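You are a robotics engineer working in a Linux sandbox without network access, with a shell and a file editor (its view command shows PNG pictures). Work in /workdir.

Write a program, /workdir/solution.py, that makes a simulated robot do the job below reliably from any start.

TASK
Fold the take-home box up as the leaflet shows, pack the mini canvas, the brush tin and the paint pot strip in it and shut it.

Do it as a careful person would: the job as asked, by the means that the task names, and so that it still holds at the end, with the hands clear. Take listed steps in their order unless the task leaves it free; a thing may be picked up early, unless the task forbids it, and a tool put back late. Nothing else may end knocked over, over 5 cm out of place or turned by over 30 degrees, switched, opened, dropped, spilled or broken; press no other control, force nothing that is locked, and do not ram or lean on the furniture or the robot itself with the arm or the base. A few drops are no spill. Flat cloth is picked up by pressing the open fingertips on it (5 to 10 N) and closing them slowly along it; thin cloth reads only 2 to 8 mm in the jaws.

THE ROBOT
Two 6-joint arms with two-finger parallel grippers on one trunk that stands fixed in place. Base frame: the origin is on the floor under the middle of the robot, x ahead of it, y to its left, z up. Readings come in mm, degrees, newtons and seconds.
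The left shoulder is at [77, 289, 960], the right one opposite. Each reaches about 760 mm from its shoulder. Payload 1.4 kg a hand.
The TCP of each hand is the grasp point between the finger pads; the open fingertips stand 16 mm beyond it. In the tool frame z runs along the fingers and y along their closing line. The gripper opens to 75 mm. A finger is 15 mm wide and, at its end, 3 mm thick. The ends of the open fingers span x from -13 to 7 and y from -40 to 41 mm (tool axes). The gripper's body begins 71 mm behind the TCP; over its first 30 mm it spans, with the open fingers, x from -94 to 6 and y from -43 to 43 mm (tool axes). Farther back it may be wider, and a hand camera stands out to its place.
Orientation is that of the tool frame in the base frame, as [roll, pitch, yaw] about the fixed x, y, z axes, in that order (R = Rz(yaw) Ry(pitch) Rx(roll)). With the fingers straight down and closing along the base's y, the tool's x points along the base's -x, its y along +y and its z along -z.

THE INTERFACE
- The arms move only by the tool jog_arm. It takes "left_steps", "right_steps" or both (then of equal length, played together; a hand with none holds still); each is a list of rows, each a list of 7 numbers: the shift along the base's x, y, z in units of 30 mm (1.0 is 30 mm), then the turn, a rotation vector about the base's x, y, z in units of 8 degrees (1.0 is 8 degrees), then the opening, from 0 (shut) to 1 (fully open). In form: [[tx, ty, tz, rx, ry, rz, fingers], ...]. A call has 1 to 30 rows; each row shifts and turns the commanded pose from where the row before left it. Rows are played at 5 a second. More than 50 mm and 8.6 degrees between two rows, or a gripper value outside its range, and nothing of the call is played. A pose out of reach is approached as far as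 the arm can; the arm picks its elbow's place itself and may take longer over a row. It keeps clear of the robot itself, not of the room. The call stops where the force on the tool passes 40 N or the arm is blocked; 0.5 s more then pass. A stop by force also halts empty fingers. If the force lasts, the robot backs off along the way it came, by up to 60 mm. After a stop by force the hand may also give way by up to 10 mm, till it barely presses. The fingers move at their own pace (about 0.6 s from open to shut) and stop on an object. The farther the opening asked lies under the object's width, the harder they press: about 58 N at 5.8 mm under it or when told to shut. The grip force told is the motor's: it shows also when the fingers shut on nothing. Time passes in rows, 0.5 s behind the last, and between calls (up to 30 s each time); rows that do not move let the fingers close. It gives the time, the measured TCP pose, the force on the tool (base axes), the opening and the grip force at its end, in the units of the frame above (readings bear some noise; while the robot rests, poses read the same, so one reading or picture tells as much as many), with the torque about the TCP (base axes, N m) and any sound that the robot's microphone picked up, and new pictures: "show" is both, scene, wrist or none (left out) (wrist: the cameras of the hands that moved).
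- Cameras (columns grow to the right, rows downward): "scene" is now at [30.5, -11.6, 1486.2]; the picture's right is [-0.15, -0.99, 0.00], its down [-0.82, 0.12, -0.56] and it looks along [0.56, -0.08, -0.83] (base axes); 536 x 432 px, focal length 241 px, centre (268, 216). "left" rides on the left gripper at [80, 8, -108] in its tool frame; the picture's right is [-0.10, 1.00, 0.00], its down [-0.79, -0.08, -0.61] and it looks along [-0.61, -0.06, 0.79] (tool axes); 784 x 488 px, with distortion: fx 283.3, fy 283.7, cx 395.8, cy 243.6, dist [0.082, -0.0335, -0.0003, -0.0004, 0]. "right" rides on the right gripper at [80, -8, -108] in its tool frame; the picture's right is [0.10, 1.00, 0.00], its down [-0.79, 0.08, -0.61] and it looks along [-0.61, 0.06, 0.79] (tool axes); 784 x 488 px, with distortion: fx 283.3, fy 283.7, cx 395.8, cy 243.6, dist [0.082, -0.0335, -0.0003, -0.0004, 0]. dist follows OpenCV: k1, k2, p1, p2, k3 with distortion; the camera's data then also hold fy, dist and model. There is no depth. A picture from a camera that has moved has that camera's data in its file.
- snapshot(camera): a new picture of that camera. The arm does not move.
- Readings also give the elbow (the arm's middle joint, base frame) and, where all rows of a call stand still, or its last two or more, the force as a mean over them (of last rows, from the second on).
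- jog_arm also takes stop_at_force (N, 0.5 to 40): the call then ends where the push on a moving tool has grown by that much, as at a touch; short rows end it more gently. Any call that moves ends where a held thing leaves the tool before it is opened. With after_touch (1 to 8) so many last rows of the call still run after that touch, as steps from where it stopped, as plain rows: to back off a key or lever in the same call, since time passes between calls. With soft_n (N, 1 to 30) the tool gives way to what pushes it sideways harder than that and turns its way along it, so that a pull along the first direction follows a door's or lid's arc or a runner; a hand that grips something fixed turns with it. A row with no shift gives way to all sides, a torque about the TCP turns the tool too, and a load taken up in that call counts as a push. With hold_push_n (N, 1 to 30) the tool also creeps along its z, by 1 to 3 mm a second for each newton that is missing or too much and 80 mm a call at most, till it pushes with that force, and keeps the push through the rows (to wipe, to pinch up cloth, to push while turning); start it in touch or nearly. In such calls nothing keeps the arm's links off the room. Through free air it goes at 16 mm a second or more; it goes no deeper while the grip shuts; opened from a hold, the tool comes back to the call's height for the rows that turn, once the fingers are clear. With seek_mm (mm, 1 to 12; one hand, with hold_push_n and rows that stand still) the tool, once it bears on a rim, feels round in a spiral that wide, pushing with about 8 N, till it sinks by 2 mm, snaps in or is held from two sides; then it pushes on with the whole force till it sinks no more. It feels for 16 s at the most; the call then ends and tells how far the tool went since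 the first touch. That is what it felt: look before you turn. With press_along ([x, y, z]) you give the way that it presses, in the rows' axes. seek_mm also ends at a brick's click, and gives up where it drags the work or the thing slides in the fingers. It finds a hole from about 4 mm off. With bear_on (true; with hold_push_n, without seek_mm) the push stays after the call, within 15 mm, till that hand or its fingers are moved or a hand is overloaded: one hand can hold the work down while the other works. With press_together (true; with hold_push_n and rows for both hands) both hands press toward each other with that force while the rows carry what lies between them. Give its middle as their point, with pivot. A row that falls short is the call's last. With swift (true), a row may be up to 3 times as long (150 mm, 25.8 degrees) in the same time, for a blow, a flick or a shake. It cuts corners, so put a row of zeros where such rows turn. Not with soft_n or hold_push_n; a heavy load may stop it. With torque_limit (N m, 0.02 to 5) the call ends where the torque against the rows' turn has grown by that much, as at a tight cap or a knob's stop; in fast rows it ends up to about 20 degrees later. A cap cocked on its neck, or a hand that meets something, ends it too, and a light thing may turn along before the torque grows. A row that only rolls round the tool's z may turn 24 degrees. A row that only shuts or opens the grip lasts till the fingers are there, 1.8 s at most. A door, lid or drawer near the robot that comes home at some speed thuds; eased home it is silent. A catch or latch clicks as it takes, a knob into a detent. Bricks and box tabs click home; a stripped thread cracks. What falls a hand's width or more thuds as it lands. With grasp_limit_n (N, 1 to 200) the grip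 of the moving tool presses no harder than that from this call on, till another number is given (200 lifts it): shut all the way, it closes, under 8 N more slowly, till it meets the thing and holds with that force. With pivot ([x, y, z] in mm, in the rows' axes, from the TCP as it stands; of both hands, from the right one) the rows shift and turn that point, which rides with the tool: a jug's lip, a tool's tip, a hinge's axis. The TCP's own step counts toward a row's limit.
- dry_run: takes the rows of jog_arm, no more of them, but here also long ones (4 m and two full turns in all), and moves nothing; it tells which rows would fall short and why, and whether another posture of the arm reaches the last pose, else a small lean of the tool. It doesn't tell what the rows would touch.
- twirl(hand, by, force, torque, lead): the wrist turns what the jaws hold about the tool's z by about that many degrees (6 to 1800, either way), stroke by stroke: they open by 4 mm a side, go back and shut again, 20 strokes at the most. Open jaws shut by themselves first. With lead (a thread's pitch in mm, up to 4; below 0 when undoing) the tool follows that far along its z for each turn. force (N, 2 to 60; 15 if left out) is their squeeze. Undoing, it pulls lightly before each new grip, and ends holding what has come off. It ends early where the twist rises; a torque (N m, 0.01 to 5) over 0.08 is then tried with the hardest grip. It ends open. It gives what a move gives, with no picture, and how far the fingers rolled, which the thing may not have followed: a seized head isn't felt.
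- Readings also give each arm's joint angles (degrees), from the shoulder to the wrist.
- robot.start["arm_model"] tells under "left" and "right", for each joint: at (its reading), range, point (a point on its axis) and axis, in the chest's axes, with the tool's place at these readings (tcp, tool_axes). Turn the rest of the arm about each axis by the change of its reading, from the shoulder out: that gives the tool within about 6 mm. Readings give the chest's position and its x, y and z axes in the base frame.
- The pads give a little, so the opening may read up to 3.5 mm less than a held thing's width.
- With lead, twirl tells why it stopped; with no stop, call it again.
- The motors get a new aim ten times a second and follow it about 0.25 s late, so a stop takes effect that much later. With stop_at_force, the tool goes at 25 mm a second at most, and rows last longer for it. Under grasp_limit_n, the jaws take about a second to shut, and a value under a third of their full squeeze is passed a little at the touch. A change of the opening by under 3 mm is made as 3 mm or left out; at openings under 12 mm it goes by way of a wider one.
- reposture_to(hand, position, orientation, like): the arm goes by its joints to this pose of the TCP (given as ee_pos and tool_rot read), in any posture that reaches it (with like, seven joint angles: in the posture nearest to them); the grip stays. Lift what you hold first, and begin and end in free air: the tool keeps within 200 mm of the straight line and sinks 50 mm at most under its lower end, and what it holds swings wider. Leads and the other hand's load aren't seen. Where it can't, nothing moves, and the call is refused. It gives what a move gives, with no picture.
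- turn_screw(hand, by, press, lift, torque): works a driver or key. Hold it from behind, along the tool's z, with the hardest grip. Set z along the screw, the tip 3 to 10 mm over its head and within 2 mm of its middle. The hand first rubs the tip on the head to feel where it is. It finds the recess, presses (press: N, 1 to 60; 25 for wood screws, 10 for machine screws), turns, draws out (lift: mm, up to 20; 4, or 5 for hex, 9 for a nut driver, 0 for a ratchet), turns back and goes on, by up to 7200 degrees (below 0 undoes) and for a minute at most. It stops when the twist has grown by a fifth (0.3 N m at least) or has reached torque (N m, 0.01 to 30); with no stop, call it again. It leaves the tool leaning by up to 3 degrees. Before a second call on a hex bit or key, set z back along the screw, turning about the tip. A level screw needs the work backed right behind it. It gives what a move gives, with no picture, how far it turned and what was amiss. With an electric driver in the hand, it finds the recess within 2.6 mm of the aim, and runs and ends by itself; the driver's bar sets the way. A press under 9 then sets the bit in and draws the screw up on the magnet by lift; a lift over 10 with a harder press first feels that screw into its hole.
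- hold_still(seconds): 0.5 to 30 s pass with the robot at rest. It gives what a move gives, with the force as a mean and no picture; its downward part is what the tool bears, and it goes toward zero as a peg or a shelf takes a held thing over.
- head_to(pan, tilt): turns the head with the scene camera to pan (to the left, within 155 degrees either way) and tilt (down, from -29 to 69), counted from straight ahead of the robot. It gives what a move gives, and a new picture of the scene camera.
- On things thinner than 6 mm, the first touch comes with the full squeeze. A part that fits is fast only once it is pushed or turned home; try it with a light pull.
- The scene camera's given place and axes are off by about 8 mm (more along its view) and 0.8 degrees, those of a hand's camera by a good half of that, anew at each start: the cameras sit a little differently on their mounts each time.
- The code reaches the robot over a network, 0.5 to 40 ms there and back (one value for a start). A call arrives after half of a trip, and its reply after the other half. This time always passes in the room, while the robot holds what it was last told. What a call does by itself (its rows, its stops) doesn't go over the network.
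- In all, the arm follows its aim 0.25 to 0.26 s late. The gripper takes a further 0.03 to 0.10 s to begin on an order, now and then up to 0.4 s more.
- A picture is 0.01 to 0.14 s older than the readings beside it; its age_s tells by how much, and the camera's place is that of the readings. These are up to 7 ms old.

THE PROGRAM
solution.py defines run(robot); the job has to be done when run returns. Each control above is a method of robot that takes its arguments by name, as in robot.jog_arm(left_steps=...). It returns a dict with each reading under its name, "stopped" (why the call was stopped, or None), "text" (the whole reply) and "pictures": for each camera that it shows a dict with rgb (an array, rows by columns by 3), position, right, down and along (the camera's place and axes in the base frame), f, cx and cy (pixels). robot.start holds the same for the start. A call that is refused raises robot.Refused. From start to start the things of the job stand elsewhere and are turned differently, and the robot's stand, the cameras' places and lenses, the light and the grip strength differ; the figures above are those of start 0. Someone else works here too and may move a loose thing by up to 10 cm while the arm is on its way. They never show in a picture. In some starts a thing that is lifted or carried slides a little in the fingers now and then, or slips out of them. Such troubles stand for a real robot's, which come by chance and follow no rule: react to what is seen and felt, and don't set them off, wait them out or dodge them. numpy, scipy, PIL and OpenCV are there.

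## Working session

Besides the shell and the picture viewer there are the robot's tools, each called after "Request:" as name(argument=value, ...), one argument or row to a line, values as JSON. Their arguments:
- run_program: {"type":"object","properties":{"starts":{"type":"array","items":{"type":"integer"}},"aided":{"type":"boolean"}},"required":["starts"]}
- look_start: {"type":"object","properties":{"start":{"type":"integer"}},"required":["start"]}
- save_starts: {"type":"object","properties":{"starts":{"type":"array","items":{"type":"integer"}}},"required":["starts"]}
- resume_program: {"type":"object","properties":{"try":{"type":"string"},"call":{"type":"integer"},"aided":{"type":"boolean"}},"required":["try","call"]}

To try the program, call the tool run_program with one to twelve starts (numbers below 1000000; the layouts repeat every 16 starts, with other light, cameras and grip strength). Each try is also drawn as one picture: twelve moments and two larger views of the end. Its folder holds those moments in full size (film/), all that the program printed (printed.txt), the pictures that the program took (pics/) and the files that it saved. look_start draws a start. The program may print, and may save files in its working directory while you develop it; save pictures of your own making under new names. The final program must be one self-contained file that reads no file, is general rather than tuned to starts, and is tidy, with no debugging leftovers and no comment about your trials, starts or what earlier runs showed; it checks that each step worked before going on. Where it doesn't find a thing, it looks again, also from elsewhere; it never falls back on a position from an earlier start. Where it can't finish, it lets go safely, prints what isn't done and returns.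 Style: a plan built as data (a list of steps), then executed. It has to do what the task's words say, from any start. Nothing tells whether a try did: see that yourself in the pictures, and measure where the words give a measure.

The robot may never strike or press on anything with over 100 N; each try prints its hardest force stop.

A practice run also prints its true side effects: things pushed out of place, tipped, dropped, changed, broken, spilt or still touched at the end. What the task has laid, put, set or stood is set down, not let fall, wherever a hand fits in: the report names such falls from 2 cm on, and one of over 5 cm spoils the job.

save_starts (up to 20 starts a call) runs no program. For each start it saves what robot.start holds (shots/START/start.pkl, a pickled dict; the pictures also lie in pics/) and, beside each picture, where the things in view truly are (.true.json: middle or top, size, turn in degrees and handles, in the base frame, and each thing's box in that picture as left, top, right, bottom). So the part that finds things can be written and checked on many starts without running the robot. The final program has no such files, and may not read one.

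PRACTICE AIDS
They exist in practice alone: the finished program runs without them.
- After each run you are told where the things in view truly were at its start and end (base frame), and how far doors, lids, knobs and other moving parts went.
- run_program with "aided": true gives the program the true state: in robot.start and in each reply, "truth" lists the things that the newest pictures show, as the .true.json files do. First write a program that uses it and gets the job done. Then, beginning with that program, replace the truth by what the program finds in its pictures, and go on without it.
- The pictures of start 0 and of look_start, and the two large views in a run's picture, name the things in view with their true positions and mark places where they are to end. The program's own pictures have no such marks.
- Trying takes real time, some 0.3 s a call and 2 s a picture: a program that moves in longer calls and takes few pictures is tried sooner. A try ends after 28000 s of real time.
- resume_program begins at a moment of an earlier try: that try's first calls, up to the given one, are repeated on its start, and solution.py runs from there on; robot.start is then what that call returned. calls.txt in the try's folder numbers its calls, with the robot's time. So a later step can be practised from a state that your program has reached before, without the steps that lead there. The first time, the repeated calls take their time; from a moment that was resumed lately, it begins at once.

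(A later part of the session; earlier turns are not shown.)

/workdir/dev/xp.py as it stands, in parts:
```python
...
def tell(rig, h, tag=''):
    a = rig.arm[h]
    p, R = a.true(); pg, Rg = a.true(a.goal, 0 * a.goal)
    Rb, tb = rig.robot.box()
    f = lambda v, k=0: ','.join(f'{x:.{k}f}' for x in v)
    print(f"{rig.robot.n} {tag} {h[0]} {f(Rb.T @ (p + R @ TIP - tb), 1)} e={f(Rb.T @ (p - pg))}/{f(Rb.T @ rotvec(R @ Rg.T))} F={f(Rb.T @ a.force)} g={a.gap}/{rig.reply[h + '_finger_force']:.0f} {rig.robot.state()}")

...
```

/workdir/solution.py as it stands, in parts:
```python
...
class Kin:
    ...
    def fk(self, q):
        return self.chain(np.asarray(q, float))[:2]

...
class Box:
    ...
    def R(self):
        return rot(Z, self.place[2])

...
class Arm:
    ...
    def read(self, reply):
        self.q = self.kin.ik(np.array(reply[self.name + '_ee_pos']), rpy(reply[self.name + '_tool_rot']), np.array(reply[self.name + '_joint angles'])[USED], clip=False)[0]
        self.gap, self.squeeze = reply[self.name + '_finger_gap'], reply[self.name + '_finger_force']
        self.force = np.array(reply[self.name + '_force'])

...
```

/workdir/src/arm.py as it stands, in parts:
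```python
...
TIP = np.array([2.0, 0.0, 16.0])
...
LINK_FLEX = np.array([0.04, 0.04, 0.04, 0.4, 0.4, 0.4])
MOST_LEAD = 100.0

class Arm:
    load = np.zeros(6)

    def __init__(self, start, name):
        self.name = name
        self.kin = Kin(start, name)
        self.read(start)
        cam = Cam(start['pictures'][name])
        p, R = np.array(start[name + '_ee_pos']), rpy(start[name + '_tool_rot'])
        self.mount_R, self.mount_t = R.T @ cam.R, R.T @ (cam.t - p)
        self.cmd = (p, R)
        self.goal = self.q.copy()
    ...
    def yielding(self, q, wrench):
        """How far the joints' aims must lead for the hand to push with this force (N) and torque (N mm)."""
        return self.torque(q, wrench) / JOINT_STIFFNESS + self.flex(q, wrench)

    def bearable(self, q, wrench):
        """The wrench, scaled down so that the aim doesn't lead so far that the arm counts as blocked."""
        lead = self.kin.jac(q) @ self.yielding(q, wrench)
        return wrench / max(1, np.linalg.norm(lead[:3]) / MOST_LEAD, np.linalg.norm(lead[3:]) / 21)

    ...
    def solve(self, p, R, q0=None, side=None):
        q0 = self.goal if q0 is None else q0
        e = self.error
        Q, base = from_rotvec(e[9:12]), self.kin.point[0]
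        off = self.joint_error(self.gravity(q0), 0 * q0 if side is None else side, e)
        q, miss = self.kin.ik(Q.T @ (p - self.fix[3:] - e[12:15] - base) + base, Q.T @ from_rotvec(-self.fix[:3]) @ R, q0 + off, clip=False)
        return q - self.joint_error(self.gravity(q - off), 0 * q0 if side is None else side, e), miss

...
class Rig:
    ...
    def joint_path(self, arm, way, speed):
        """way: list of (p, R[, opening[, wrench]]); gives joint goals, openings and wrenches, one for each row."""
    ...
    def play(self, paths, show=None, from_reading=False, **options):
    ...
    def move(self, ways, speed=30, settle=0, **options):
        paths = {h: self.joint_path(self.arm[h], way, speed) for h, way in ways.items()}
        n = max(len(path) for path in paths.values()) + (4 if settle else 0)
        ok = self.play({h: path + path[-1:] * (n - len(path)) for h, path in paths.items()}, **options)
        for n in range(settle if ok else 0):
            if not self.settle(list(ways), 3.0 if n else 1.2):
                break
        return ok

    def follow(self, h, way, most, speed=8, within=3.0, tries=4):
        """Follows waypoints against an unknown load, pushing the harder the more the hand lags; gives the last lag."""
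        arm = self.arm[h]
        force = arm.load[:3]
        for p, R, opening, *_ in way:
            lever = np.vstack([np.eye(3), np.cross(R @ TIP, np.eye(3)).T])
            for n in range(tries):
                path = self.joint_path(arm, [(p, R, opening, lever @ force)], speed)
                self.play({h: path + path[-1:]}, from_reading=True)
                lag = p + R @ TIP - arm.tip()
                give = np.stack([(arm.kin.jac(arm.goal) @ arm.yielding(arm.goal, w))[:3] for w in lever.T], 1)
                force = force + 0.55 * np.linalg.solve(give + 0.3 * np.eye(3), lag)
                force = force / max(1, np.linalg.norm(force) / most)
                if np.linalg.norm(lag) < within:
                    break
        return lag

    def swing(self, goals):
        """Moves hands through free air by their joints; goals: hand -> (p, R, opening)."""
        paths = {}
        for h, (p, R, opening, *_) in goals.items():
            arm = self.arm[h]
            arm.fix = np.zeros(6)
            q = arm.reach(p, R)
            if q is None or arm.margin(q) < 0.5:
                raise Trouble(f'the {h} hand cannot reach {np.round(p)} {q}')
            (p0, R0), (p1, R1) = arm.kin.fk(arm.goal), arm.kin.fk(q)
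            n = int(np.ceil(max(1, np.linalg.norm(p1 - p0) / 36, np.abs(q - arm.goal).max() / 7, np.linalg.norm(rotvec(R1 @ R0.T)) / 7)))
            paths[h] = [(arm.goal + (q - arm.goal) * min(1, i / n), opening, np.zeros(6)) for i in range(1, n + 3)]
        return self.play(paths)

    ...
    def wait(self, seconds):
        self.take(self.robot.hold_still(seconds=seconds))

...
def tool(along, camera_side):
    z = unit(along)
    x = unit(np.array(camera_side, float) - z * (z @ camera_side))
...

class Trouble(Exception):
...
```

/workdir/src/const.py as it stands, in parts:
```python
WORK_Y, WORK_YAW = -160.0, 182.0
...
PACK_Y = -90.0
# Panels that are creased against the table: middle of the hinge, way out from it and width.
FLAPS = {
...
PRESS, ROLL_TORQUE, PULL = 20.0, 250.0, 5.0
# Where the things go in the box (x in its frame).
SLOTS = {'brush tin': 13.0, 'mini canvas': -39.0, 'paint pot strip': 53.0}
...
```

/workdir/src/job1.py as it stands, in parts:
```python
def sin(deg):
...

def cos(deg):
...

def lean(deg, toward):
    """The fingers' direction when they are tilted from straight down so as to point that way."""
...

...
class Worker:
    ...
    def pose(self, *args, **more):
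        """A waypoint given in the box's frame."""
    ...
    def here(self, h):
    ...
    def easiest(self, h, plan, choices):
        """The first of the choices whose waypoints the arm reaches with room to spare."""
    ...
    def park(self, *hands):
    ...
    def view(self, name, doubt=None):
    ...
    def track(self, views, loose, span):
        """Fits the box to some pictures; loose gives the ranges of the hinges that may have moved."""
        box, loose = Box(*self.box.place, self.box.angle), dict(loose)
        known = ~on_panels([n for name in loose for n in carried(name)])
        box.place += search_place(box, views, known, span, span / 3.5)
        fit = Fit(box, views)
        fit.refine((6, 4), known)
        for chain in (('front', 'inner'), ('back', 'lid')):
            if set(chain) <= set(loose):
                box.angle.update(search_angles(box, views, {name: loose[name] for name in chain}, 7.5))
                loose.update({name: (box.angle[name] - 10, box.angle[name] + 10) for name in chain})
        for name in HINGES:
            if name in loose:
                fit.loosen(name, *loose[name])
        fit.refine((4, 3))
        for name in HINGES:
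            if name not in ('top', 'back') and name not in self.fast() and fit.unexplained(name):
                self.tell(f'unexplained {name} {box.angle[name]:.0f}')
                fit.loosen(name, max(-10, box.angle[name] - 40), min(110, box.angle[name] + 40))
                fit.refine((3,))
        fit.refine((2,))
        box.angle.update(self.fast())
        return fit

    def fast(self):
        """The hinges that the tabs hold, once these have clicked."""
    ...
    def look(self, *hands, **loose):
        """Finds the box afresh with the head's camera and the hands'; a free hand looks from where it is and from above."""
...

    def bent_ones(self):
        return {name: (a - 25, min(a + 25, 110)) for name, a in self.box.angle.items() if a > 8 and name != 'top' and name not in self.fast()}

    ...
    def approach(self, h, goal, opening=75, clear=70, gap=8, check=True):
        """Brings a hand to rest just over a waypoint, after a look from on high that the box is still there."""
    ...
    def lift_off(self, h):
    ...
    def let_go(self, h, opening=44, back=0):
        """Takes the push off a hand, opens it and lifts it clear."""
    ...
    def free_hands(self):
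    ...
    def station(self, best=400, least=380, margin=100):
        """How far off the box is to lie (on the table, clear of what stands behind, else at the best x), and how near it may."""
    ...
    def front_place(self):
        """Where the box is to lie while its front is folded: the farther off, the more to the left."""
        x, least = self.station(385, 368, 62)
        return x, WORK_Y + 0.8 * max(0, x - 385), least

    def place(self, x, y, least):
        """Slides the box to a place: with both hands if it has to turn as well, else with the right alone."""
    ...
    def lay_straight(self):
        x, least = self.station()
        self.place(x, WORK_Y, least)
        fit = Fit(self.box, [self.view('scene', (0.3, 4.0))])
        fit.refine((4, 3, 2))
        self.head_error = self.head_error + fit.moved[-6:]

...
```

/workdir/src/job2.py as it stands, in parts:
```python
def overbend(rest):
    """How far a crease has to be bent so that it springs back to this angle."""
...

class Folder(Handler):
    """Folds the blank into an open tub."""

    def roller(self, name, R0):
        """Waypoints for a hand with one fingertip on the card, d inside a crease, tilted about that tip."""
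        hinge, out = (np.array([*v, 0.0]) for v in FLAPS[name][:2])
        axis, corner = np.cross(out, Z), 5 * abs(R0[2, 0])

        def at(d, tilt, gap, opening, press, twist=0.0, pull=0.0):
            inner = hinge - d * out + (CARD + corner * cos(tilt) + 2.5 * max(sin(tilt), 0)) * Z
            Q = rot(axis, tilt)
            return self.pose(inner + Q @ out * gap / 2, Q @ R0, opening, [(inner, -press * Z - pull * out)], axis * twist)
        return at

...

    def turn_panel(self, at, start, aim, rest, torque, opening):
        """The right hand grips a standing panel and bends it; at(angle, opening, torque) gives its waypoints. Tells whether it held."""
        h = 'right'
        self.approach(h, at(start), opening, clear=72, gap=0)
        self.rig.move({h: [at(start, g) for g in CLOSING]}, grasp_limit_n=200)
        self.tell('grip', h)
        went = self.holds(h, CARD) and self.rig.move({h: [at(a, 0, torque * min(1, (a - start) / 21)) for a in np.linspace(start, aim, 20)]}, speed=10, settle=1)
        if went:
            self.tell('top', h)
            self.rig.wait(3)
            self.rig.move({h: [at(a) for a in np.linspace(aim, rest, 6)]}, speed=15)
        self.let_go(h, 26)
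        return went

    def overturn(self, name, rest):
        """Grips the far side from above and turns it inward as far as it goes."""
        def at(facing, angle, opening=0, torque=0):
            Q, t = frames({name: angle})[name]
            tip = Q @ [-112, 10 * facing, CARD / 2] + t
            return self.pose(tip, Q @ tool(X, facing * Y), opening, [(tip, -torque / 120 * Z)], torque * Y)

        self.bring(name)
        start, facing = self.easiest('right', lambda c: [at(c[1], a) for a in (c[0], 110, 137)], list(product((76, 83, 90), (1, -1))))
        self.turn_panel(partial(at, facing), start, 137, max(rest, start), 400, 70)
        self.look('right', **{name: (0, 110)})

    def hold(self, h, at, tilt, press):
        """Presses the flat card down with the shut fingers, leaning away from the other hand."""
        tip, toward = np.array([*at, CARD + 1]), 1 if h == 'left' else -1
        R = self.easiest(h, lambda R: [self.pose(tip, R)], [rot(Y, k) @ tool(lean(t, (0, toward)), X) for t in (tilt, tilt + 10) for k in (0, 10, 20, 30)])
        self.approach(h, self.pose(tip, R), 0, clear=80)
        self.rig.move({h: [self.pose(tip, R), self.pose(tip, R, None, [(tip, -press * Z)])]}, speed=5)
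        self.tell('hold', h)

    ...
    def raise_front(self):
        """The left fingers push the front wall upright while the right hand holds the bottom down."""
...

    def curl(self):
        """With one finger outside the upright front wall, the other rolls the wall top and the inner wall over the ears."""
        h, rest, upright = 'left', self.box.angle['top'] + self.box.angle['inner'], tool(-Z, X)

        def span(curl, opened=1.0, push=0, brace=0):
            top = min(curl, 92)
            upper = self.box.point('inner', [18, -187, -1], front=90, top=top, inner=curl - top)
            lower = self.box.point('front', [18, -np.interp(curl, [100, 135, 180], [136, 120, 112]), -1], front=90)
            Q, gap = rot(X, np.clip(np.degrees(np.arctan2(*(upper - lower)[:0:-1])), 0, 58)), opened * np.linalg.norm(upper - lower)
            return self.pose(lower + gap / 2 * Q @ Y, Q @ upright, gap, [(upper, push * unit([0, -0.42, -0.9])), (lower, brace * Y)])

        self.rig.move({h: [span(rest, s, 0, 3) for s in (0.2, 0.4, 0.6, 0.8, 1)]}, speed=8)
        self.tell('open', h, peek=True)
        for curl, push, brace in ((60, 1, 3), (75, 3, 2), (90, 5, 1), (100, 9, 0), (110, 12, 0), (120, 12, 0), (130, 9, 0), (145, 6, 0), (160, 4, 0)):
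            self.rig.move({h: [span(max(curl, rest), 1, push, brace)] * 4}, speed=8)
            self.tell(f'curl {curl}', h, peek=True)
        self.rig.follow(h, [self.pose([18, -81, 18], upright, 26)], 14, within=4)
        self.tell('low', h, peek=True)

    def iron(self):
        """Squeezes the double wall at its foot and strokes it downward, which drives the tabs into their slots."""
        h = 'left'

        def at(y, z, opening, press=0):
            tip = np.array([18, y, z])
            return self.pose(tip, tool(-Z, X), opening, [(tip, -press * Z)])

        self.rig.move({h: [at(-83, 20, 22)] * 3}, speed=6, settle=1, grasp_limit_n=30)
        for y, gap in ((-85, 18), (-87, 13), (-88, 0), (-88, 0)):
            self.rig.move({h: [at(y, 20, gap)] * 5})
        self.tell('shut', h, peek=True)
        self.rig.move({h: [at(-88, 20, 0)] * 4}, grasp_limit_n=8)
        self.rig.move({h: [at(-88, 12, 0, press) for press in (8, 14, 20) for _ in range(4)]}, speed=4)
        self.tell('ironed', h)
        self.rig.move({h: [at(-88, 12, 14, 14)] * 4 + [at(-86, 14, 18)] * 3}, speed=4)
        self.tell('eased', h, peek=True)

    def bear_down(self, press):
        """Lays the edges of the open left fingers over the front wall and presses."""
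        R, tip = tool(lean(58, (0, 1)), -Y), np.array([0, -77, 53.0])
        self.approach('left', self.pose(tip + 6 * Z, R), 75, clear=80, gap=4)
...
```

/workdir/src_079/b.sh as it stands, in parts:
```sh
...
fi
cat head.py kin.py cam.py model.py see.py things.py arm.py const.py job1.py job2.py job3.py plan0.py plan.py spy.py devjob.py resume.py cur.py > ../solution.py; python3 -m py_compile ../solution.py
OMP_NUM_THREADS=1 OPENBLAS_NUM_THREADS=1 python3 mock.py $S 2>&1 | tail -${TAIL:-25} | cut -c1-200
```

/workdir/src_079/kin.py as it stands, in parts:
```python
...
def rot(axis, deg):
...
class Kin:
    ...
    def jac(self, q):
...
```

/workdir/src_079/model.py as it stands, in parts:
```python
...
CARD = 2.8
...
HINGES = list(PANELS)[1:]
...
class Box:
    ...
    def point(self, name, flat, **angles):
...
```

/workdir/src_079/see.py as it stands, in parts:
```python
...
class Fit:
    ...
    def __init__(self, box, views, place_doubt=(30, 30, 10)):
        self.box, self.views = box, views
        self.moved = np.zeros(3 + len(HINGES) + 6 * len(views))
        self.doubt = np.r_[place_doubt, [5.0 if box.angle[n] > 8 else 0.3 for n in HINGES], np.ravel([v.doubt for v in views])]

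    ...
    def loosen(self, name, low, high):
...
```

```bash
cd /workdir/src; cat > stops.py <<'E'
import pickle,glob,sys,numpy as np
G={'__name__':'x'}; exec(open('/workdir/solution.py').read(),G)
np.set_printoptions(suppress=True,precision=1,linewidth=200)
for d in sorted(glob.glob(f'/workdir/runs/{int(sys.argv[1]):03d}_start*')):
    L=pickle.load(open(d+'/log.pkl','rb')); S=int(d.split('start')[1])%16
    st=pickle.load(open(f'/workdir/shots/{S}/start.pkl','rb'))
    for i,r in enumerate(L):
        if r.get('stopped') and 'arms' in r:
            h='right' if 'right_steps' in r['kw'] else 'left'
            a=r['arms'][h]; k=G['Kin'](st,h)
            pc,Rc=k.fk(a['q_cmd']); p=np.array(r[h+'_ee_pos']); R=G['rpy'](r[h+'_tool_rot'])
            print(S,r['n'],h[0],r['stopped'][11:14],r['stopped'].split(':')[1][:22],len(r['kw'][h+'_steps']),'lead',np.round(pc-p),round(np.linalg.norm(G['rotvec'](Rc@R.T))),'load',a['load'][:3],'g',r[h+'_finger_gap'],round(a['gap']),'z',np.round(R[:,2],1),'p',np.round(p))
E
python3 stops.py 82 | head -50; grep -h "arm was blocked" ../runs/08*/printed.txt ../runs/082*/calls.txt 2>/dev/null | head -2
```

```text
0 14 l row  the held thing left t 3 lead [10. -1. 22.] 3 load [0. 0. 0.] g 13.7 24 z [-0.1 -0.2 -1. ] p [495.  16. 780.]
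0 15 r row  the held thing left t 4 lead [-0. -4.  1.] 1 load [0. 0. 0.] g 74.9 75 z [-0.1  0.  -1. ] p [ 274. -452.  941.]
0 238 r row  the force on the tool 7 lead [  2.  -6. -40.] 1 load [0. 0. 0.] g 65.9 66 z [-0.2 -0.1 -1. ] p [ 516. -176.  762.]
0 304 r row  the force on the tool 8 lead [-74. -24. -95.] 17 load [ -2.6  -0.2 -12. ] g 43.3 48 z [ 0.8 -0.1 -0.6] p [ 502. -173.  756.]
0 484 r row  the held thing left t 24 lead [-25.  -2. -19.] 22 load [ 0.   0.  -3.3] g 0.0 5 z [ 0.4 -0.  -0.9] p [ 500. -178.  762.]
10 80 r row  the held thing left t 9 lead [-74. -31. -66.] 7 load [ -2.9  -0.2 -13.6] g 41.8 53 z [ 0.5  0.1 -0.8] p [ 457. -159.  756.]
10 292 r row  the force on the tool 6 lead [41. 21. -9.] 8 load [0. 0. 0.] g 74.4 75 z [ 0.1 -0.1 -1. ] p [ 325. -221.  753.]
10 568 l row  the held thing left t 10 lead [ 7. -1. -6.] 2 load [0. 0. 0.] g 22.2 28 z [ 0.  -0.1 -1. ] p [ 358. -110.  797.]
10 648 l row  the arm was blocked ( 2 lead [ 13. -76.  22.] 18 load [ 0.4 -4.6 -5.6] g 26.3 26 z [-0.   0.1 -1. ] p [345. -75. 764.]
10 650 l row  the arm was blocked ( 7 lead [ 13. -84.  35.] 20 load [ 0.6 -7.6 -5.7] g 26.3 26 z [-0.  0. -1.] p [349. -90. 763.]
10 748 l row  the arm was blocked ( 13 lead [ -18.   59. -131.] 15 load [  0.   0. -20.] g 0.0 0 z [ 0.1 -0.1 -1. ] p [ 360. -116.  812.]
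10 750 l row  the arm was blocked ( 20 lead [-10.  15. -47.] 6 load [0. 0. 0.] g 14.1 0 z [ 0.1 -0.1 -1. ] p [ 360. -123.  814.]
10 761 l row  the arm was blocked ( 14 lead [ -22.   66. -148.] 16 load [  0.   0. -20.] g 0.0 0 z [ 0.  -0.1 -1. ] p [ 360. -115.  812.]
10 763 l row  the arm was blocked ( 20 lead [-15.  24. -66.] 8 load [0. 0. 0.] g 14.1 0 z [ 0.  -0.1 -1. ] p [ 360. -122.  813.]
10 829 l row  the arm was blocked ( 2 lead [ -16.   45. -107.] 13 load [  0.3   0.8 -13. ] g 24.8 25 z [ 0.  -0.1 -1. ] p [ 359. -123.  811.]
10 831 l row  the arm was blocked ( 6 lead [ -16.   40. -110.] 12 load [  0.3   0.1 -14. ] g 24.4 24 z [ 0.  -0.1 -1. ] p [ 359. -122.  812.]
10 842 l row  the arm was blocked ( 14 lead [ -25.   72. -151.] 17 load [  0.   0. -20.] g 0.0 0 z [ 0.  -0.1 -1. ] p [ 360. -116.  811.]
10 844 l row  the arm was blocked ( 20 lead [-14.  23. -67.] 9 load [0. 0. 0.] g 14.1 0 z [ 0.  -0.1 -1. ] p [ 360. -122.  812.]
10 855 l row  the arm was blocked ( 14 lead [ -28.   74. -160.] 18 load [  0.   0. -20.] g 0.4 1 z [ 0.  -0.1 -1. ] p [ 360. -115.  813.]
10 857 l row  the arm was blocked ( 21 lead [-16.  21. -75.] 9 load [0. 0. 0.] g 14.1 0 z [ 0.  -0.1 -1. ] p [ 359. -116.  812.]
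10 877 l row  the force on the tool 7 lead [12. -7. -6.] 4 load [0. 0. 0.] g 0.0 0 z [ 0.  -0.9 -0.5] p [334.  25. 753.]
10 879 l row  the force on the tool 7 lead [  4. -27. -10.] 3 load [0. 0. 0.] g 0.0 0 z [ 0.1 -0.9 -0.5] p [342.  12. 753.]
10 881 l row  the force on the tool 5 lead [ -2. -27.  -6.] 4 load [ 0.7 -8.1 -2.6] g 0.0 0 z [ 0.1 -0.9 -0.5] p [351.  -0. 754.]
10 927 l row  the arm was blocked ( 4 lead [  28. -107.   44.] 25 load [ 1.1 -5.3 -3.8] g 25.2 28 z [-0.   0.1 -1. ] p [343. -67. 770.]
10 931 l row  the held thing left t 9 lead [ 24. -47.  16.] 13 load [0. 0. 0.] g 20.7 26 z [-0.1  0.  -1. ] p [344. -72. 786.]
10 934 l row  the held thing left t 6 lead [ 24. -47.  13.] 13 load [0. 0. 0.] g 11.5 18 z [-0.1  0.  -1. ] p [343. -68. 788.]
10 945 l row  the held thing left t 5 lead [ 24. -33.  -0.] 10 load [0. 0. 0.] g 17.4 22 z [-0.1 -0.  -1. ] p [343. -84. 802.]
10 948 l row  the arm was blocked;  6 lead [ 31. -52.  22.] 15 load [0. 0. 0.] g 2.2 13 z [-0.   0.1 -1. ] p [341. -58. 776.]
11 237 r row  the force on the tool 7 lead [45. 32. -4.] 13 load [0. 0. 0.] g 66.4 67 z [-0.1 -0.1 -1. ] p [ 219. -230.  755.]
11 243 r row  the force on the tool 12 lead [-16.   6.   4.] 47 load [0. 0. 0.] g 46.4 41 z [-0.8 -0.  -0.6] p [ 290. -203.  756.]
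11 292 r row  the force on the tool 12 lead [-13.   4.  10.] 47 load [0. 0. 0.] g 50.2 42 z [-0.8 -0.1 -0.6] p [ 301. -202.  757.]
11 321 r row  the force on the tool 10 lead [-31. -30. -20.] 12 load [  2.5   0.3 -20. ] g 74.8 75 z [ 0.  0. -1.] p [ 299. -200.  753.]
11 336 r row  the held thing left t 10 lead [ 74.   2. -59.] 19 load [  4.8   0.5 -19.4] g 47.3 62 z [-0.7 -0.1 -0.7] p [ 318. -203.  755.]
12 521 l row  the arm was blocked ( 14 lead [ -18.   51. -128.] 13 load [  0.   0. -20.] g 0.0 0 z [ 0.  -0.1 -1. ] p [352. -95. 804.]
12 523 l row  the arm was blocked ( 19 lead [ -7.   8. -48.] 5 load [0. 0. 0.] g 14.0 0 z [ 0.  -0.1 -1. ] p [351. -96. 805.]
12 534 l row  the arm was blocked ( 15 lead [ -22.   62. -143.] 14 load [  0.   0. -20.] g 0.0 0 z [ 0.  -0.1 -1. ] p [352. -96. 804.]
12 536 l row  the arm was blocked ( 19 lead [-11.  19. -66.] 8 load [0. 0. 0.] g 14.0 0 z [ 0.  -0.1 -1. ] p [352. -97. 805.]
12 557 l row  the force on the tool 7 lead [ 7. -8. -1.] 3 load [0. 0. 0.] g 0.0 0 z [-0.  -0.8 -0.5] p [340.  19. 742.]
12 559 l row  the force on the tool 7 lead [ -0. -13.  -7.] 1 load [0. 0. 0.] g 0.0 0 z [ 0.  -0.8 -0.5] p [349.  -8. 741.]
12 586 l row  the force on the tool 4 lead [-20.  56. -40.] 16 load [  0.    5.1 -10.9] g 44.2 44 z [ 0. -0. -1.] p [ 349. -100.  763.]
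12 593 l row  the force on the tool 4 lead [-11.  35. -25.] 10 load [ 0.   2.5 -5.4] g 32.2 38 z [ 0.  0. -1.] p [ 347. -109.  754.]
12 596 l row  the held thing left t 6 lead [-7. 25. 10.] 6 load [ 0.   1.7 -3.6] g 23.8 32 z [ 0. -0. -1.] p [ 347. -112.  754.]
12 877 r row  the arm was blocked ( 9 lead [-80.  12. -70.] 22 load [ -2.3  -0.2 -10.6] g 32.8 36 z [ 0.8  0.1 -0.6] p [ 465. -370.  743.]
12 893 r row  the force on the tool 12 lead [-46.  18. -58.] 10 load [  0.   0. -20.] g 56.6 57 z [-0.1  0.  -1. ] p [ 483. -366.  746.]
14 599 l row  the arm was blocked ( 14 lead [ -20.   49. -129.] 13 load [  0.   0. -20.] g 0.0 0 z [ 0.  -0.1 -1. ] p [391. -70. 803.]
14 601 l row  the arm was blocked ( 19 lead [ -8.   7. -50.] 5 load [0. 0. 0.] g 14.0 0 z [ 0.  -0.1 -1. ] p [390. -72. 804.]
14 612 l row  the arm was blocked ( 15 lead [ -25.   56. -142.] 14 load [  0.   0. -20.] g 0.0 0 z [ 0.  -0.1 -1. ] p [391. -69. 803.]
14 614 l row  the arm was blocked ( 19 lead [-13.  13. -65.] 6 load [0. 0. 0.] g 14.0 0 z [ 0.  -0.1 -1. ] p [391. -71. 803.]
2 151 r row  the force on the tool 9 lead [ 30.  -3. -22.] 45 load [0. 0. 0.] g 21.4 44 z [ 0.7 -0.1 -0.7] p [ 484. -155.  770.]
2 152 l row  the held thing left t 4 lead [-1.  2.  1.] 1 load [0. 0. 0.] g 75.0 75 z [-0.  0. -1.] p [280. 410. 941.]
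```

```bash
cd /workdir/src; python3 sm.py 82 11 "near side up" "^[0-9]+ (top|stroke|look|TROUB)|!" 200 | cut -c1-130 | head -24; python3 - <<'E'
import pickle,numpy as np
np.set_printoptions(suppress=True,precision=0,linewidth=200)
L=pickle.load(open('/workdir/runs/082_start11/log.pkl','rb'))
for r in L:
    if 233<=r['n']<=244 or 317<=r['n']<=322:
        a=r['arms']['right']; print(r['n'],r['call'][:4],len(r['kw'].get('right_steps',[])),np.array(r['right_ee_pos']) if 'right_ee_pos' in r else '',np.array(r.get('right_force',0)),a['load'][:3],np.array(r.get('right_joint angles',0)),a['goal'])
E
python3 - <<'E'
import pickle,numpy as np
st=pickle.load(open('/workdir/shots/11/start.pkl','rb'))
print([j['range'] for j in st['arm_model']['right']['joints']] if 'joints' in st['arm_model']['right'] else st['arm_model']['right'].keys())
E
```

```text
--- 11
195 stroke sideN from 0: [59 56  0  1]
   ! 202  right hand out of reach, approached as far as the arm can: r
202 top r 119,5,-3 e=0,0,0/0,0,0 F=-2,-3,9 g=56.1/2
210 look off=-1.3,-0.7,0.1  box=373,-186,731,188,0
234 look off=-0.9,-1.1,0.1  box=384,-191,732,187,0
234 stroke sideN from 2: [59 56  0  1]
   ! 237 stopped in row 5 (right hand): the force on the tool passed its limit
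241 top r 103,-0,20 e=3,-0,-7/1,-1,-1 F=7,1,17 g=40.7/0 sideF=62 box=382,-192,731,187,0
   ! 243 stopped in row 2 (right hand): the force on the tool passed its limit
244 TROUBLE the right hand cannot reach [ 342. -177.  786.] [ 9. 64. 81. 88. 85. 93.] sideF=64 box=386,-192,731,186,0
251 look off=-0.3,-1.1,0.9  box=381,-190,732,186,0
251 stroke sideN from 2: [59 56  0  1]
   ! 258  right hand out of reach, approached as far as the arm can: r
258 top r 114,-4,-4 e=0,0,0/0,0,0 F=-2,1,15 g=57.2/1 box=387,-189,731,186,0
266 look off=-0.3,-1.2,0.2
266 stroke sideN from 3: [59 56  0  1]
   ! 273  right hand out of reach, approached as far as the arm can: r
273 top r 180,13,-11 e=0,0,0/0,0,0 F=2,-2,6 g=66.2/0
281 look off=-0.6,-1.1,0.1
281 stroke sideN from 1: [59 56  0  1]
290 top r 94,1,20 e=-6,0,-7/1,2,1 F=6,-1,11 g=42.2/0 box=396,-189,731,185,0
   ! 292 stopped in row 2 (right hand): the force on the tool passed its limit
293 TROUBLE the right hand cannot reach [ 351. -175.  788.] [10. 64. 79. 89. 86. 93.]
233 snap 0  0 [0. 0. 0.] 0 [ 7. 10. 94. 73. 88. 11.]
234 snap 0  0 [0. 0. 0.] 0 [ 7. 10. 94. 73. 88. 11.]
235 jog_ 15 [ 237. -226.  815.] [ 1.  1. -0.] [0. 0. 0.] [ 14.  -4.   0. 149.  37.  95. 100.] [ 12.  -4. 147.  31.  89.  99.]
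236 snap 0  0 [0. 0. 0.] 0 [ 12.  -4. 147.  31.  89.  99.]
237 jog_ 7 [ 219. -230.  755.] [ 0. -1.  6.] [0. 0. 0.] [ 14.  11.   0. 154.  21.  95. 100.] [ 13.  12. 154.   8.  89. 100.]
238 jog_ 0 [ 219. -230.  756.] [-0.  0.  2.] [0. 0. 0.] [ 14.  11.   0. 154.  22.  95. 100.] [ 14.  11. 154.  21.  95. 100.]
239 jog_ 21 [ 267. -206.  752.] [1. 2. 7.] [  0.   0. -20.] [ 13.  14.   0. 153.   9.  89. 101.] [ 13.  13. 154.   6.  89. 100.]
240 jog_ 4 [ 274. -205.  752.] [-1.  2. 17.] [  3.   0. -20.] [ 12.  24.   0. 137.  28.  88.  99.] [ 11.  22. 138.  27.  87.  98.]
241 jog_ 9 [ 290. -203.  746.] [-6. -2. 17.] [  3.   0. -14.] [10. 64.  0. 86. 83. 85. 96.] [10. 62. 87. 84. 85. 95.]
242 hold 0 [ 290. -204.  746.] [-6. -1. 15.] [  3.   0. -14.] [10. 64.  0. 86. 83. 85. 96.] [10. 62. 87. 84. 85. 95.]
243 jog_ 12 [ 290. -203.  756.] [ 1. -1. -0.] [0. 0. 0.] [10. 63.  0. 87. 84. 85. 93.] [ 12.  20. 140.  26.  87.  98.]
244 jog_ 0 [ 290. -204.  756.] [-1. -0.  1.] [0. 0. 0.] [ 9. 63.  0. 87. 84. 85. 93.] [ 9. 63. 87. 84. 85. 93.]
317 jog_ 16 [ 305. -197.  824.] [ 3. -0. -1.] [0. 0. 0.] [ 12.   4.   0. 139.  32.  87. 100.] [ 12.   5. 139.  33.  88. 100.]
318 snap 0  0 [0. 0. 0.] 0 [ 12.   5. 139.  33.  88. 100.]
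319 jog_ 7 [ 303. -196.  758.] [-0. -1.  2.] [0. 0. 0.] [ 12.  18.   0. 144.  13.  87. 101.] [ 12.  18. 144.  15.  88. 100.]
320 jog_ 4 [ 301. -199.  759.] [-0. -0. -1.] [0. 0. 0.] [ 12.  18.   0. 144.  15.  88. 100.] [ 12.  18. 144.  15.  88. 100.]
321 jog_ 10 [ 299. -200.  753.] [-2. -0.  6.] [  2.   0. -20.] [ 12.  19.   0. 144.  14.  88. 100.] [ 12.  20. 143.  14.  88. 100.]
322 jog_ 0 [ 299. -200.  753.] [-1. -0.  3.] [0. 0. 0.] [ 12.  19.   0. 144.  14.  88. 100.] [ 12.  19. 144.  14.  88. 100.]
dict_keys(['at', 'range', 'point', 'axis', 'slides', 'tcp', 'tool_axes'])
```

```bash
cd /workdir/src; rm -rf ../src_082; cp -r . ../src_082; python3 - <<'E'
import re
s=open('job2.py').read()
a=s.index('    def roller('); b=s.index('    def turn_panel(')
new='''    def roller(self, name, along, side):
        """Waypoints for a hand with one fingertip on the card, d inside a crease, tilted about that tip."""
        out = np.array([*FLAPS[name][1], 0.0])
        axis = np.cross(out, Z)
        hinge = np.array([*FLAPS[name][0], CARD]) + along * np.abs(axis)

        def at(d, tilt, gap, opening, press, twist=0.0, pull=0.0, raised=0.0):
            inner = hinge - d * out + (2.5 * max(sin(tilt), 0) + raised) * Z
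            Q = rot(axis, tilt)
            return self.pose(inner + Q @ out * gap / 2, Q @ tool(-Z, side * axis), opening, [(inner, -press * Z - pull * out)], axis * twist)
        return at

    def bring(self, name):
        """Lays the box where the right hand can work on a panel."""
        self.free_hands()
        self.park('left')
        self.place(*self.panel_place(name))

    def stance(self, name, d, tilts):
        """Where along a panel the right hand works best, and how far it can tilt there."""
        arm, options = self.rig.arm['right'], []
        for tilt, along, side in product(tilts, FLAPS[name][3], (1, -1)):
            at = self.roller(name, along, side)
            way = [at(d, -5, 60, 60, 0), at(d, tilt, 50, 50, 0), at(d, tilt, 10, 10, 0)]
            slack, reach = arm.slack(way), np.linalg.norm((way[0][0] - arm.kin.point[0])[:2])
            options.append((tilt + min(slack, 10) - 200 * (slack < 3) - max(0, abs(reach - 365) - 55) / 2 - abs(along) / 30, tilt, along, side))
        _, tilt, along, side = max(options)
        self.tell(f'stroke {name} from {self.box.angle[name]:.0f}: {tilt} {along} {side} score {_ - tilt:.0f}')
        return self.roller(name, along, side), tilt

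    def untilt(self, at, d, tilt, gap, wide):
        """Opens the fingers and stands the hand upright again, with the inner fingertip still on the card."""
        for _ in range(3):
            gaps = np.interp(np.arange(8), [0, 3], [min(gap + 6, wide), wide])
            if self.rig.move({'right': [at(d, t, g, g, 8) for t, g in zip(np.linspace(tilt, 0, 8), gaps)]}, speed=10, grasp_limit_n=200):
                return
            tilt, gap = 90 - np.degrees(np.arcsin(-self.here('right')[1][2, 2])), wide
        raise Trouble('the hand is stuck on the card')

    def pinch(self, name, at, tilt, bias):
        """Pinches a flat panel between its edge and its crease and tips it up; tells whether it came."""
        h, w, arm = 'right', FLAPS[name][2], self.rig.arm['right']
        renew = VARIANT(self)  # DEV

        def astride(gap, opening, press):
            return at((gap - w) / 2, bias, gap, opening, press, -press * gap / 2)

        def tipped(t):
            return at(-3, t, w - 4, w - 8.5 - 3.2 * renew * (t > 10), np.interp(t, [18, 45], [PRESS, 11]), np.clip(40 + 18 * t, -150, 400), 1)

        self.rig.move({h: [astride(w + 16, w + 16, 0), astride(w + 16, None, 10), astride(w + 4, w + 3, 10), astride(w + 4, None, PRESS)]}, speed=6, grasp_limit_n=35)
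        self.rig.move({h: [at(-4, bias, w - 4, w - 5, PRESS, -PRESS * (w - 4) / 2)] * 3 + [at(-4, bias, w - 4, None, PRESS, -170)] * 2})
        self.tell(f'landed {bias} v{renew} w{arm.gap - w:.1f}', h)
        way = [at(-4, bias, w - 4, w - 8.5, PRESS, -150)] + [tipped(t) for t in np.arange(-2, 26, 3)]
        came = self.rig.move({h: way}, speed=6, grasp_limit_n=18) and arm.squeeze > 5
        self.tell(f'tipped {came} w{arm.gap - w:.1f}', h, peek=True)
        if came:
            self.rig.move({h: [tipped(t) for t in np.linspace(28, tilt, 9)]}, speed=8)
            self.tell(f'top w{arm.gap - w:.1f}', h, peek=True)
            self.rig.wait(2)
        self.untilt(at, 0, tilt if came else 25, w, w + 10)
        return came

    def ratchet(self, name, at, tilt, rest, aim):
        """With one fingertip in the crease, the other finger takes the raised edge along; gives the angle that it reached."""
        h, w, arm = 'right', FLAPS[name][2], self.rig.arm['right']

        def gap_at(off):
            return w * cos(min(off, 90)) + 2.5

        gap = gap_at(min(rest, aim - tilt))
        self.rig.move({h: [at(1, 0, gap, max(0, gap - 6), 13)] * 5}, speed=8, grasp_limit_n=14)
        gap = min(arm.gap, gap + 6)
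        self.tell(f'caught {rest:.0f}', h)
        went = self.rig.move({h: [at(1, t, gap, None, 12, min(400, 40 + 14 * t)) for t in np.linspace(4, tilt, 14)]}, speed=10)
        self.tell('tilted', h, peek=True)
        while went and arm.gap > gap_at(aim - tilt) + 2:
            gap = arm.gap
            less = max(gap_at(aim - tilt), gap - 7)
            went = self.rig.move({h: [at(1, tilt, less, max(0, less - 2), 12, 400)] * 3}, speed=8, grasp_limit_n=24) and arm.gap < gap - 2
        reached = tilt - 2 + np.degrees(np.arccos(np.clip((arm.gap - 2.5) / w, 0, 1)))
        self.rig.wait(2.5)
        self.tell(f'reached {reached:.0f}', h, peek=True)
        self.untilt(at, 1, tilt, arm.gap, w + 10)
        return reached

    def crease(self, name, rest):
        """The right hand bends a side, a wing or the flap up, stroke by stroke, with one fingertip staying at the crease."""
        self.bring(name)
        h, w, now = 'right', FLAPS[name][2], self.box.angle[name]
        at, tilt = self.stance(name, 0, (56, 50, 44, 38))
        aim = min(overbend(rest), tilt + 88)
        self.approach(h, at(8 if now < 18 else 3, -5, w + 16, w + 16, 0), w + 16, gap=5)
        if now < 18:
            for bias in (-5, -7, -3, -5):
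                if self.pinch(name, at, tilt, bias):
                    now = springback(tilt + 3)
                    break
                self.rig.move({h: [at(8, -5, w + 16, w + 16, 0, raised=8)]}, speed=8, settle=1)
                self.glance(h)
        else:
            self.rig.move({h: [at(3, 0, w + 16, w + 16, press) for press in (0, 10)]}, speed=6)
        for _ in range(4 * (now >= 18)):
            reached = self.ratchet(name, at, tilt, now, aim)
            now = springback(reached)
            if reached > aim - 9:
                break
        self.rig.move({h: [at(1, 0, w + 10, None, 0)]}, speed=8)
        self.lift_off(h)
        self.box.angle[name] = now
        self.look(h, **{name: (0, min(now + 25, 95))})

    def fold_over(self, name, rest):
        """One fingertip holds the lid down while the other turns a standing wing over till it lies almost flat on it."""
        self.bring(name)
        h, d, r, start = 'right', 52, 33, self.box.angle[name]
        at, _ = self.stance(name, d, (40,))

        def over(angle):
            x, z = d + r * cos(angle) + 1.4 * sin(angle), r * sin(angle) - 1.4 * cos(angle) - 2.5
            gap, push = np.hypot(x, z), np.interp(angle, [start, 140], [0, 10])
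            return at(d, np.degrees(np.arctan2(z, x)), gap, gap - 1.5, 16, push * (d * cos(angle) + r), 2)

        self.approach(h, at(d - 5, 0, 75, 75, 0), 75, gap=5)
        self.rig.move({h: [at(d - 5, 0, 75, 75, 0), at(d, 18, 75, 75, 0), at(d, 22, 75, 75, 16)]}, speed=6, grasp_limit_n=200)
        for angles in np.split(np.linspace(72, overbend(rest), 15), 3):
            self.rig.move({h: [over(a) for a in np.repeat(angles, 2)]}, speed=6)
            self.tell(f'over {angles[-1]:.0f}', h, peek=True)
        self.rig.wait(3.5)
        self.untilt(at, d, 20, self.rig.arm[h].gap, 75)
        self.rig.move({h: [at(d - 5, 0, 75, 75, 0)]}, speed=8)
        self.lift_off(h)
        self.box.angle[name] = rest - 3
        self.look(h, **{name: (min(start, 80) - 5, 104)})

'''
s=s[:a]+new+s[b:]
a=s.index('    def overturn('); b=s.index('    def hold(')
s=s[:a]+s[b:]
s=s.replace('''class Folder(Handler):''','''def springback(angle):
    """The angle to which a crease springs back from this one."""
    return 0.61 * (angle - 22) + 6

class Folder(Handler):''')
a=s.index('    def curl('); 
s=s[:a]+'''    def curl(self):
        """With one finger outside the upright front wall, the other rolls the wall top and the inner wall over the ears; tells whether they went."""
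        h, rest, upright = 'left', self.box.angle['top'] + self.box.angle['inner'], tool(-Z, X)

        def span(curl, opened=1.0, push=0, inward=0):
            top = min(curl, 92)
            upper = self.box.point('inner', [18, -187, -1], front=90, top=top, inner=curl - top)
            lower = self.box.point('front', [18, -126, -1], front=90)
            lower[2] = min(lower[2], upper[2] - np.interp(curl, [105, 135], [10, 0]))
            Q, gap = rot(X, min(np.degrees(np.arctan2(*(upper - lower)[:0:-1])), 58)), opened * np.linalg.norm(upper - lower)
            brace = np.r_[lower[:2], np.interp(curl, [115, 135], [32, 48])]
            return self.pose(lower + gap / 2 * Q @ Y, Q @ upright, gap, [(upper, push * np.array([0, cos(curl), -sin(curl)])), (brace, (inward - push * cos(curl)) * Y)])

        self.rig.follow(h, [span(rest, s, 0, 8) for s in (0.15, 0.5, 1, 1)], 4, tries=1)
        self.tell('open', h, peek=True)
        extra = None
        for curl, push, inward in ((60, 3, 7), (75, 6, 5), (90, 9, 4), (100, 11, 4), (110, 12, 4), (120, 12, 4), (130, 11, 4), (145, 10, 3), (160, 8, 3)):
            if curl > rest:
                self.rig.follow(h, [span(curl, 1, push * min(1, 0.3 + (curl - rest) / 40), inward)], 5, within=4, tries=2)
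                self.tell(f'curl {curl} x={self.rig.arm[h].extra @ self.box.R}', h, peek=True)
        lag = self.rig.follow(h, [self.pose([18, -81, 18], upright, 26, [(np.array([18, -81, 40]), 2 * Y - 3 * Z)])], 9, within=4, tries=3)
        self.tell('low', h, peek=True)
        return abs(lag[2]) < 14

    def astride(self, y, z, opening, press=0):
        """The left fingers on either side of the front wall."""
        tip = np.array([18, y, z])
        return self.pose(tip, tool(-Z, X), opening, [(tip, -press * Z)])

    def iron(self):
        """Squeezes the double wall at its foot and strokes it downward, which drives the tabs into their slots."""
        h, at = 'left', self.astride
        self.rig.move({h: [at(-83, 20, 22)] * 3}, speed=6, settle=1, grasp_limit_n=30)
        for y, gap in ((-85, 18), (-87, 13), (-88, 0), (-88, 0)):
            self.rig.move({h: [at(y, 20, gap)] * 4})
        self.tell('shut', h, peek=True)
        if not self.fast():
            self.rig.move({h: [at(-88, 24, 14)] * 4}, grasp_limit_n=11)
            self.rig.move({h: [at(-88, 24, 0)] * 6})
            self.rig.move({h: [at(-88, 12, 0, press) for press in (8, 14, 19) for _ in range(4)]}, speed=4)
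            self.tell('ironed', h, peek=True)

    def press_top(self):
        """While the left fingers squeeze the double wall, the right ones press on its top."""
        h, tip, R = 'right', np.array([48, -88, 57.0]), tool(lean(56, (0, -1)), Y)
        R = self.easiest(h, lambda R: [self.pose(tip, R)], [tool(lean(58, (0, -1)), k * X) for k in (1, -1)])
        self.rig.move({'left': [self.astride(-88, 12, 0, 10)] * 3}, grasp_limit_n=20)
        self.rig.move({h: [self.here(h)]}, speed=8)
        self.approach(h, self.pose(tip + 35 * Y + 12 * Z, R), 0, clear=70, gap=0, check=False)
        self.rig.move({h: [self.pose(tip + 8 * Z, R)]}, speed=8, settle=1)
        for press in (0, 10, 18):
            if not self.fast():
                self.rig.move({h: [self.pose(tip, R, None, [(tip, -press * (Z + 0.25 * Y))])] * 4}, speed=5)
                self.tell(f'press {press}', h, peek=True)
        self.rig.move({h: [self.pose(tip, R), self.pose(tip + 35 * Y + 15 * Z, R)]}, speed=8)
        self.lift_off(h)

    def hooked(self):
        return self.box.angle['front'] > 78 and self.box.angle['top'] + self.box.angle['inner'] > 160

    def close_front(self):
        """Raises the front wall, rolls it over the ears and clicks its tabs home."""
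        if 'left' not in self.busy:
            self.place(*self.front_place())
        if self.hooked():
            self.park('right')
            self.approach('left', self.astride(-86, 45, 34), 34, clear=75, gap=0)
            rolled = True
        else:
            self.raise_front()
            self.ck('u')  # DEV
            rolled = self.curl()
        if rolled:
            self.iron()
            if not self.fast():
                self.press_top()
        self.let_go('left', 34)
        self.free_hands()
        self.park('left')
        self.box.angle.update(front=88, top=48, inner=130, sideN=86, sideF=86, fearN=89, fearF=89)
        self.look('right', **{} if self.fast() else dict(front=(0, 98), inner=(0, 135)))
'''
open('job2.py','w').write(s)

s=open('const.py').read()
a=s.index('# Panels that are creased'); b=s.index('# Where the things go')
s=s[:a]+'''# Panels that are creased against the table: a point on the hinge, way out from it, width, and places along it for the fingers.
FLAPS = {
    'sideN': ((86.4, 0), (1, 0), 53.3, (0, -55)), 'sideF': ((-86.4, 0), (-1, 0), 53.3, (0, 55)),
    'wingN': ((82.5, 240), (1, 0), 43.5, (0, 30)), 'wingF': ((-82.5, 240), (-1, 0), 43.5, (0, -25)),
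    'flap': ((0, 316), (0, 1), 45.0, (0,)),
}
# Where the box lies for that: its best x, its least x, and how far it keeps in from the table's edge.
STATIONS = {'sideF': (388, 335, 62), 'sideN': (395, 368, 114), 'flap': (388, 350, 62), 'wingF': (388, 335, 62), 'wingN': (405, 385, 114)}
PRESS = 20.0
'''+s[b:]
open('const.py','w').write(s)

s=open('job1.py').read()
s=s.replace('''        return x, WORK_Y + 0.8 * max(0, x - 385), least
''','''        return x, WORK_Y + 22 + 0.8 * max(0, x - 385), least

    def panel_place(self, name):
        """Where the box is to lie while a panel is creased, so that the right arm is neither cramped nor stretched out."""
        x, least = self.station(*STATIONS[name])
        y = {'sideF': WORK_Y - 2.5 * max(0, x - 395), 'sideN': WORK_Y, 'wingN': min(WORK_Y + 22, x - 600)}.get(name, self.front_place()[1])
        return x, y, least
''')
s=s.replace('''        x, least = self.station()
        self.place(x, WORK_Y, least)
''','''        self.place(*self.panel_place('sideF'))
''')
s=s.replace('''    def bent_ones(self):''','''    def glance(self, h):
        """Takes in a small slide of the box, as a hand's camera sees it from where it is."""
        fit = self.track([self.view(h, (0.5, 1.0))], {}, 18)
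        self.tell('glance', fit=fit)
        if fit.hits[0] > 30 and fit.share[0] > 0.55:
            self.box.place = fit.box.place

    def bent_ones(self):''')
s=s.replace('''fit.loosen(name, max(-10, box.angle[name] - 40), min(110, box.angle[name] + 40))''','''fit.loosen(name, max(-10, box.angle[name] - 25), min(102, box.angle[name] + 20))''')
s=s.replace('''min(a + 25, 110))''','''min(a + 20, 135 if name == 'inner' else 102))''')
open('job1.py','w').write(s)

s=open('see.py').read()
s=s.replace("[5.0 if box.angle[n] > 8 else 0.3 for n in HINGES]","[3.0 if box.angle[n] > 8 else 0.3 for n in HINGES]")
open('see.py','w').write(s)

s=open('arm.py').read()
a=s.index('    def follow('); b=s.index('    def swing(')
s=s[:a]+'''    def follow(self, h, way, most, speed=8, within=3.0, tries=4):
        """Follows waypoints against an uncertain load, adding the more push the more the hand lags; gives the last lag."""
        arm = self.arm[h]
        for p, R, opening, wrench in way:
            lever = np.vstack([np.eye(3), np.cross(R @ TIP, np.eye(3)).T])
            for _ in range(tries):
                extra = arm.extra / max(1, np.linalg.norm(arm.extra) / most)
                path = self.joint_path(arm, [(p, R, opening, wrench + lever @ extra)], speed)
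                self.play({h: path + path[-1:]}, from_reading=True)
                lag = p + R @ TIP - arm.tip()
                give = np.stack([(arm.kin.jac(arm.goal) @ arm.yielding(arm.goal, w))[:3] for w in lever.T], 1)
                arm.extra = extra + 0.55 * np.linalg.solve(give + 0.3 * np.eye(3), lag)
                if np.linalg.norm(lag) < within:
                    break
        return lag

'''+s[b:]
s=s.replace('''    load = np.zeros(6)

''','''    load, extra = np.zeros(6), np.zeros(3)

''')
s=s.replace('''        n = max(len(path) for path in paths.values()) + (4 if settle else 0)
''','''        for h in ways:
            self.arm[h].extra = np.zeros(3)
        n = max(len(path) for path in paths.values()) + (4 if settle else 0)
''')
s=s.replace("MOST_LEAD = 100.0","MOST_LEAD = 92.0").replace("np.linalg.norm(lead[3:]) / 21)","np.linalg.norm(lead[3:]) / 19)")
open('arm.py','w').write(s)
E
grep -n "follow(" *.py | cut -c1-150; grep -h -o "the arm was blocked.*" ../runs/082*/calls.txt ../runs/082*/printed.txt | sort | uniq -c | head -3; python3 - <<'E'
import pickle
L=pickle.load(open('/workdir/runs/082_start10/log.pkl','rb'))
print({r['stopped'][17:] for r in L if r.get('stopped') and 'block' in r['stopped'] and r['n'] in (648,748,948)})
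st=pickle.load(open('/workdir/shots/11/start.pkl','rb')); print(st['arm_model']['right']['range'])
E
```

```text
arm.py:271:    def follow(self, h, way, most, speed=8, within=3.0, tries=4):
job2.py:249:        self.rig.follow(h, [lift(a) for a in np.linspace(28, 88, 7)], 10, tries=2)
job2.py:268:        self.rig.follow(h, [lift(*point) for point in path], 10, tries=2)
job2.py:284:        self.rig.follow(h, [span(rest, s, 0, 8) for s in (0.15, 0.5, 1, 1)], 4, tries=1)
job2.py:289:                self.rig.follow(h, [span(curl, 1, push * min(1, 0.3 + (curl - rest) / 40), inward)], 5, within=4, tries=2)
job2.py:291:        lag = self.rig.follow(h, [self.pose([18, -81, 18], upright, 26, [(np.array([18, -81, 40]), 2 * Y - 3 * Z)])], 9, within=4, tries=3
job3.py:96:            self.rig.follow('left', [self.paddle(y, slope)], 6, speed=6, tries=2)
{'(left hand): the arm was blocked (hand on something outside); the commanded pose is now the measured one', '(left hand): the arm was blocked; the commanded pose is now the measured one', ' (left hand): the arm was blocked (hand on something outside); the commanded pose is now the measured one'}
[[-148.0, 173.0], [-88.0, 118.0], [0.0, 0.0], [2.0, 175.0], [-88.0, 88.0], [2.0, 178.0], [-118.0, 118.0]]
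```

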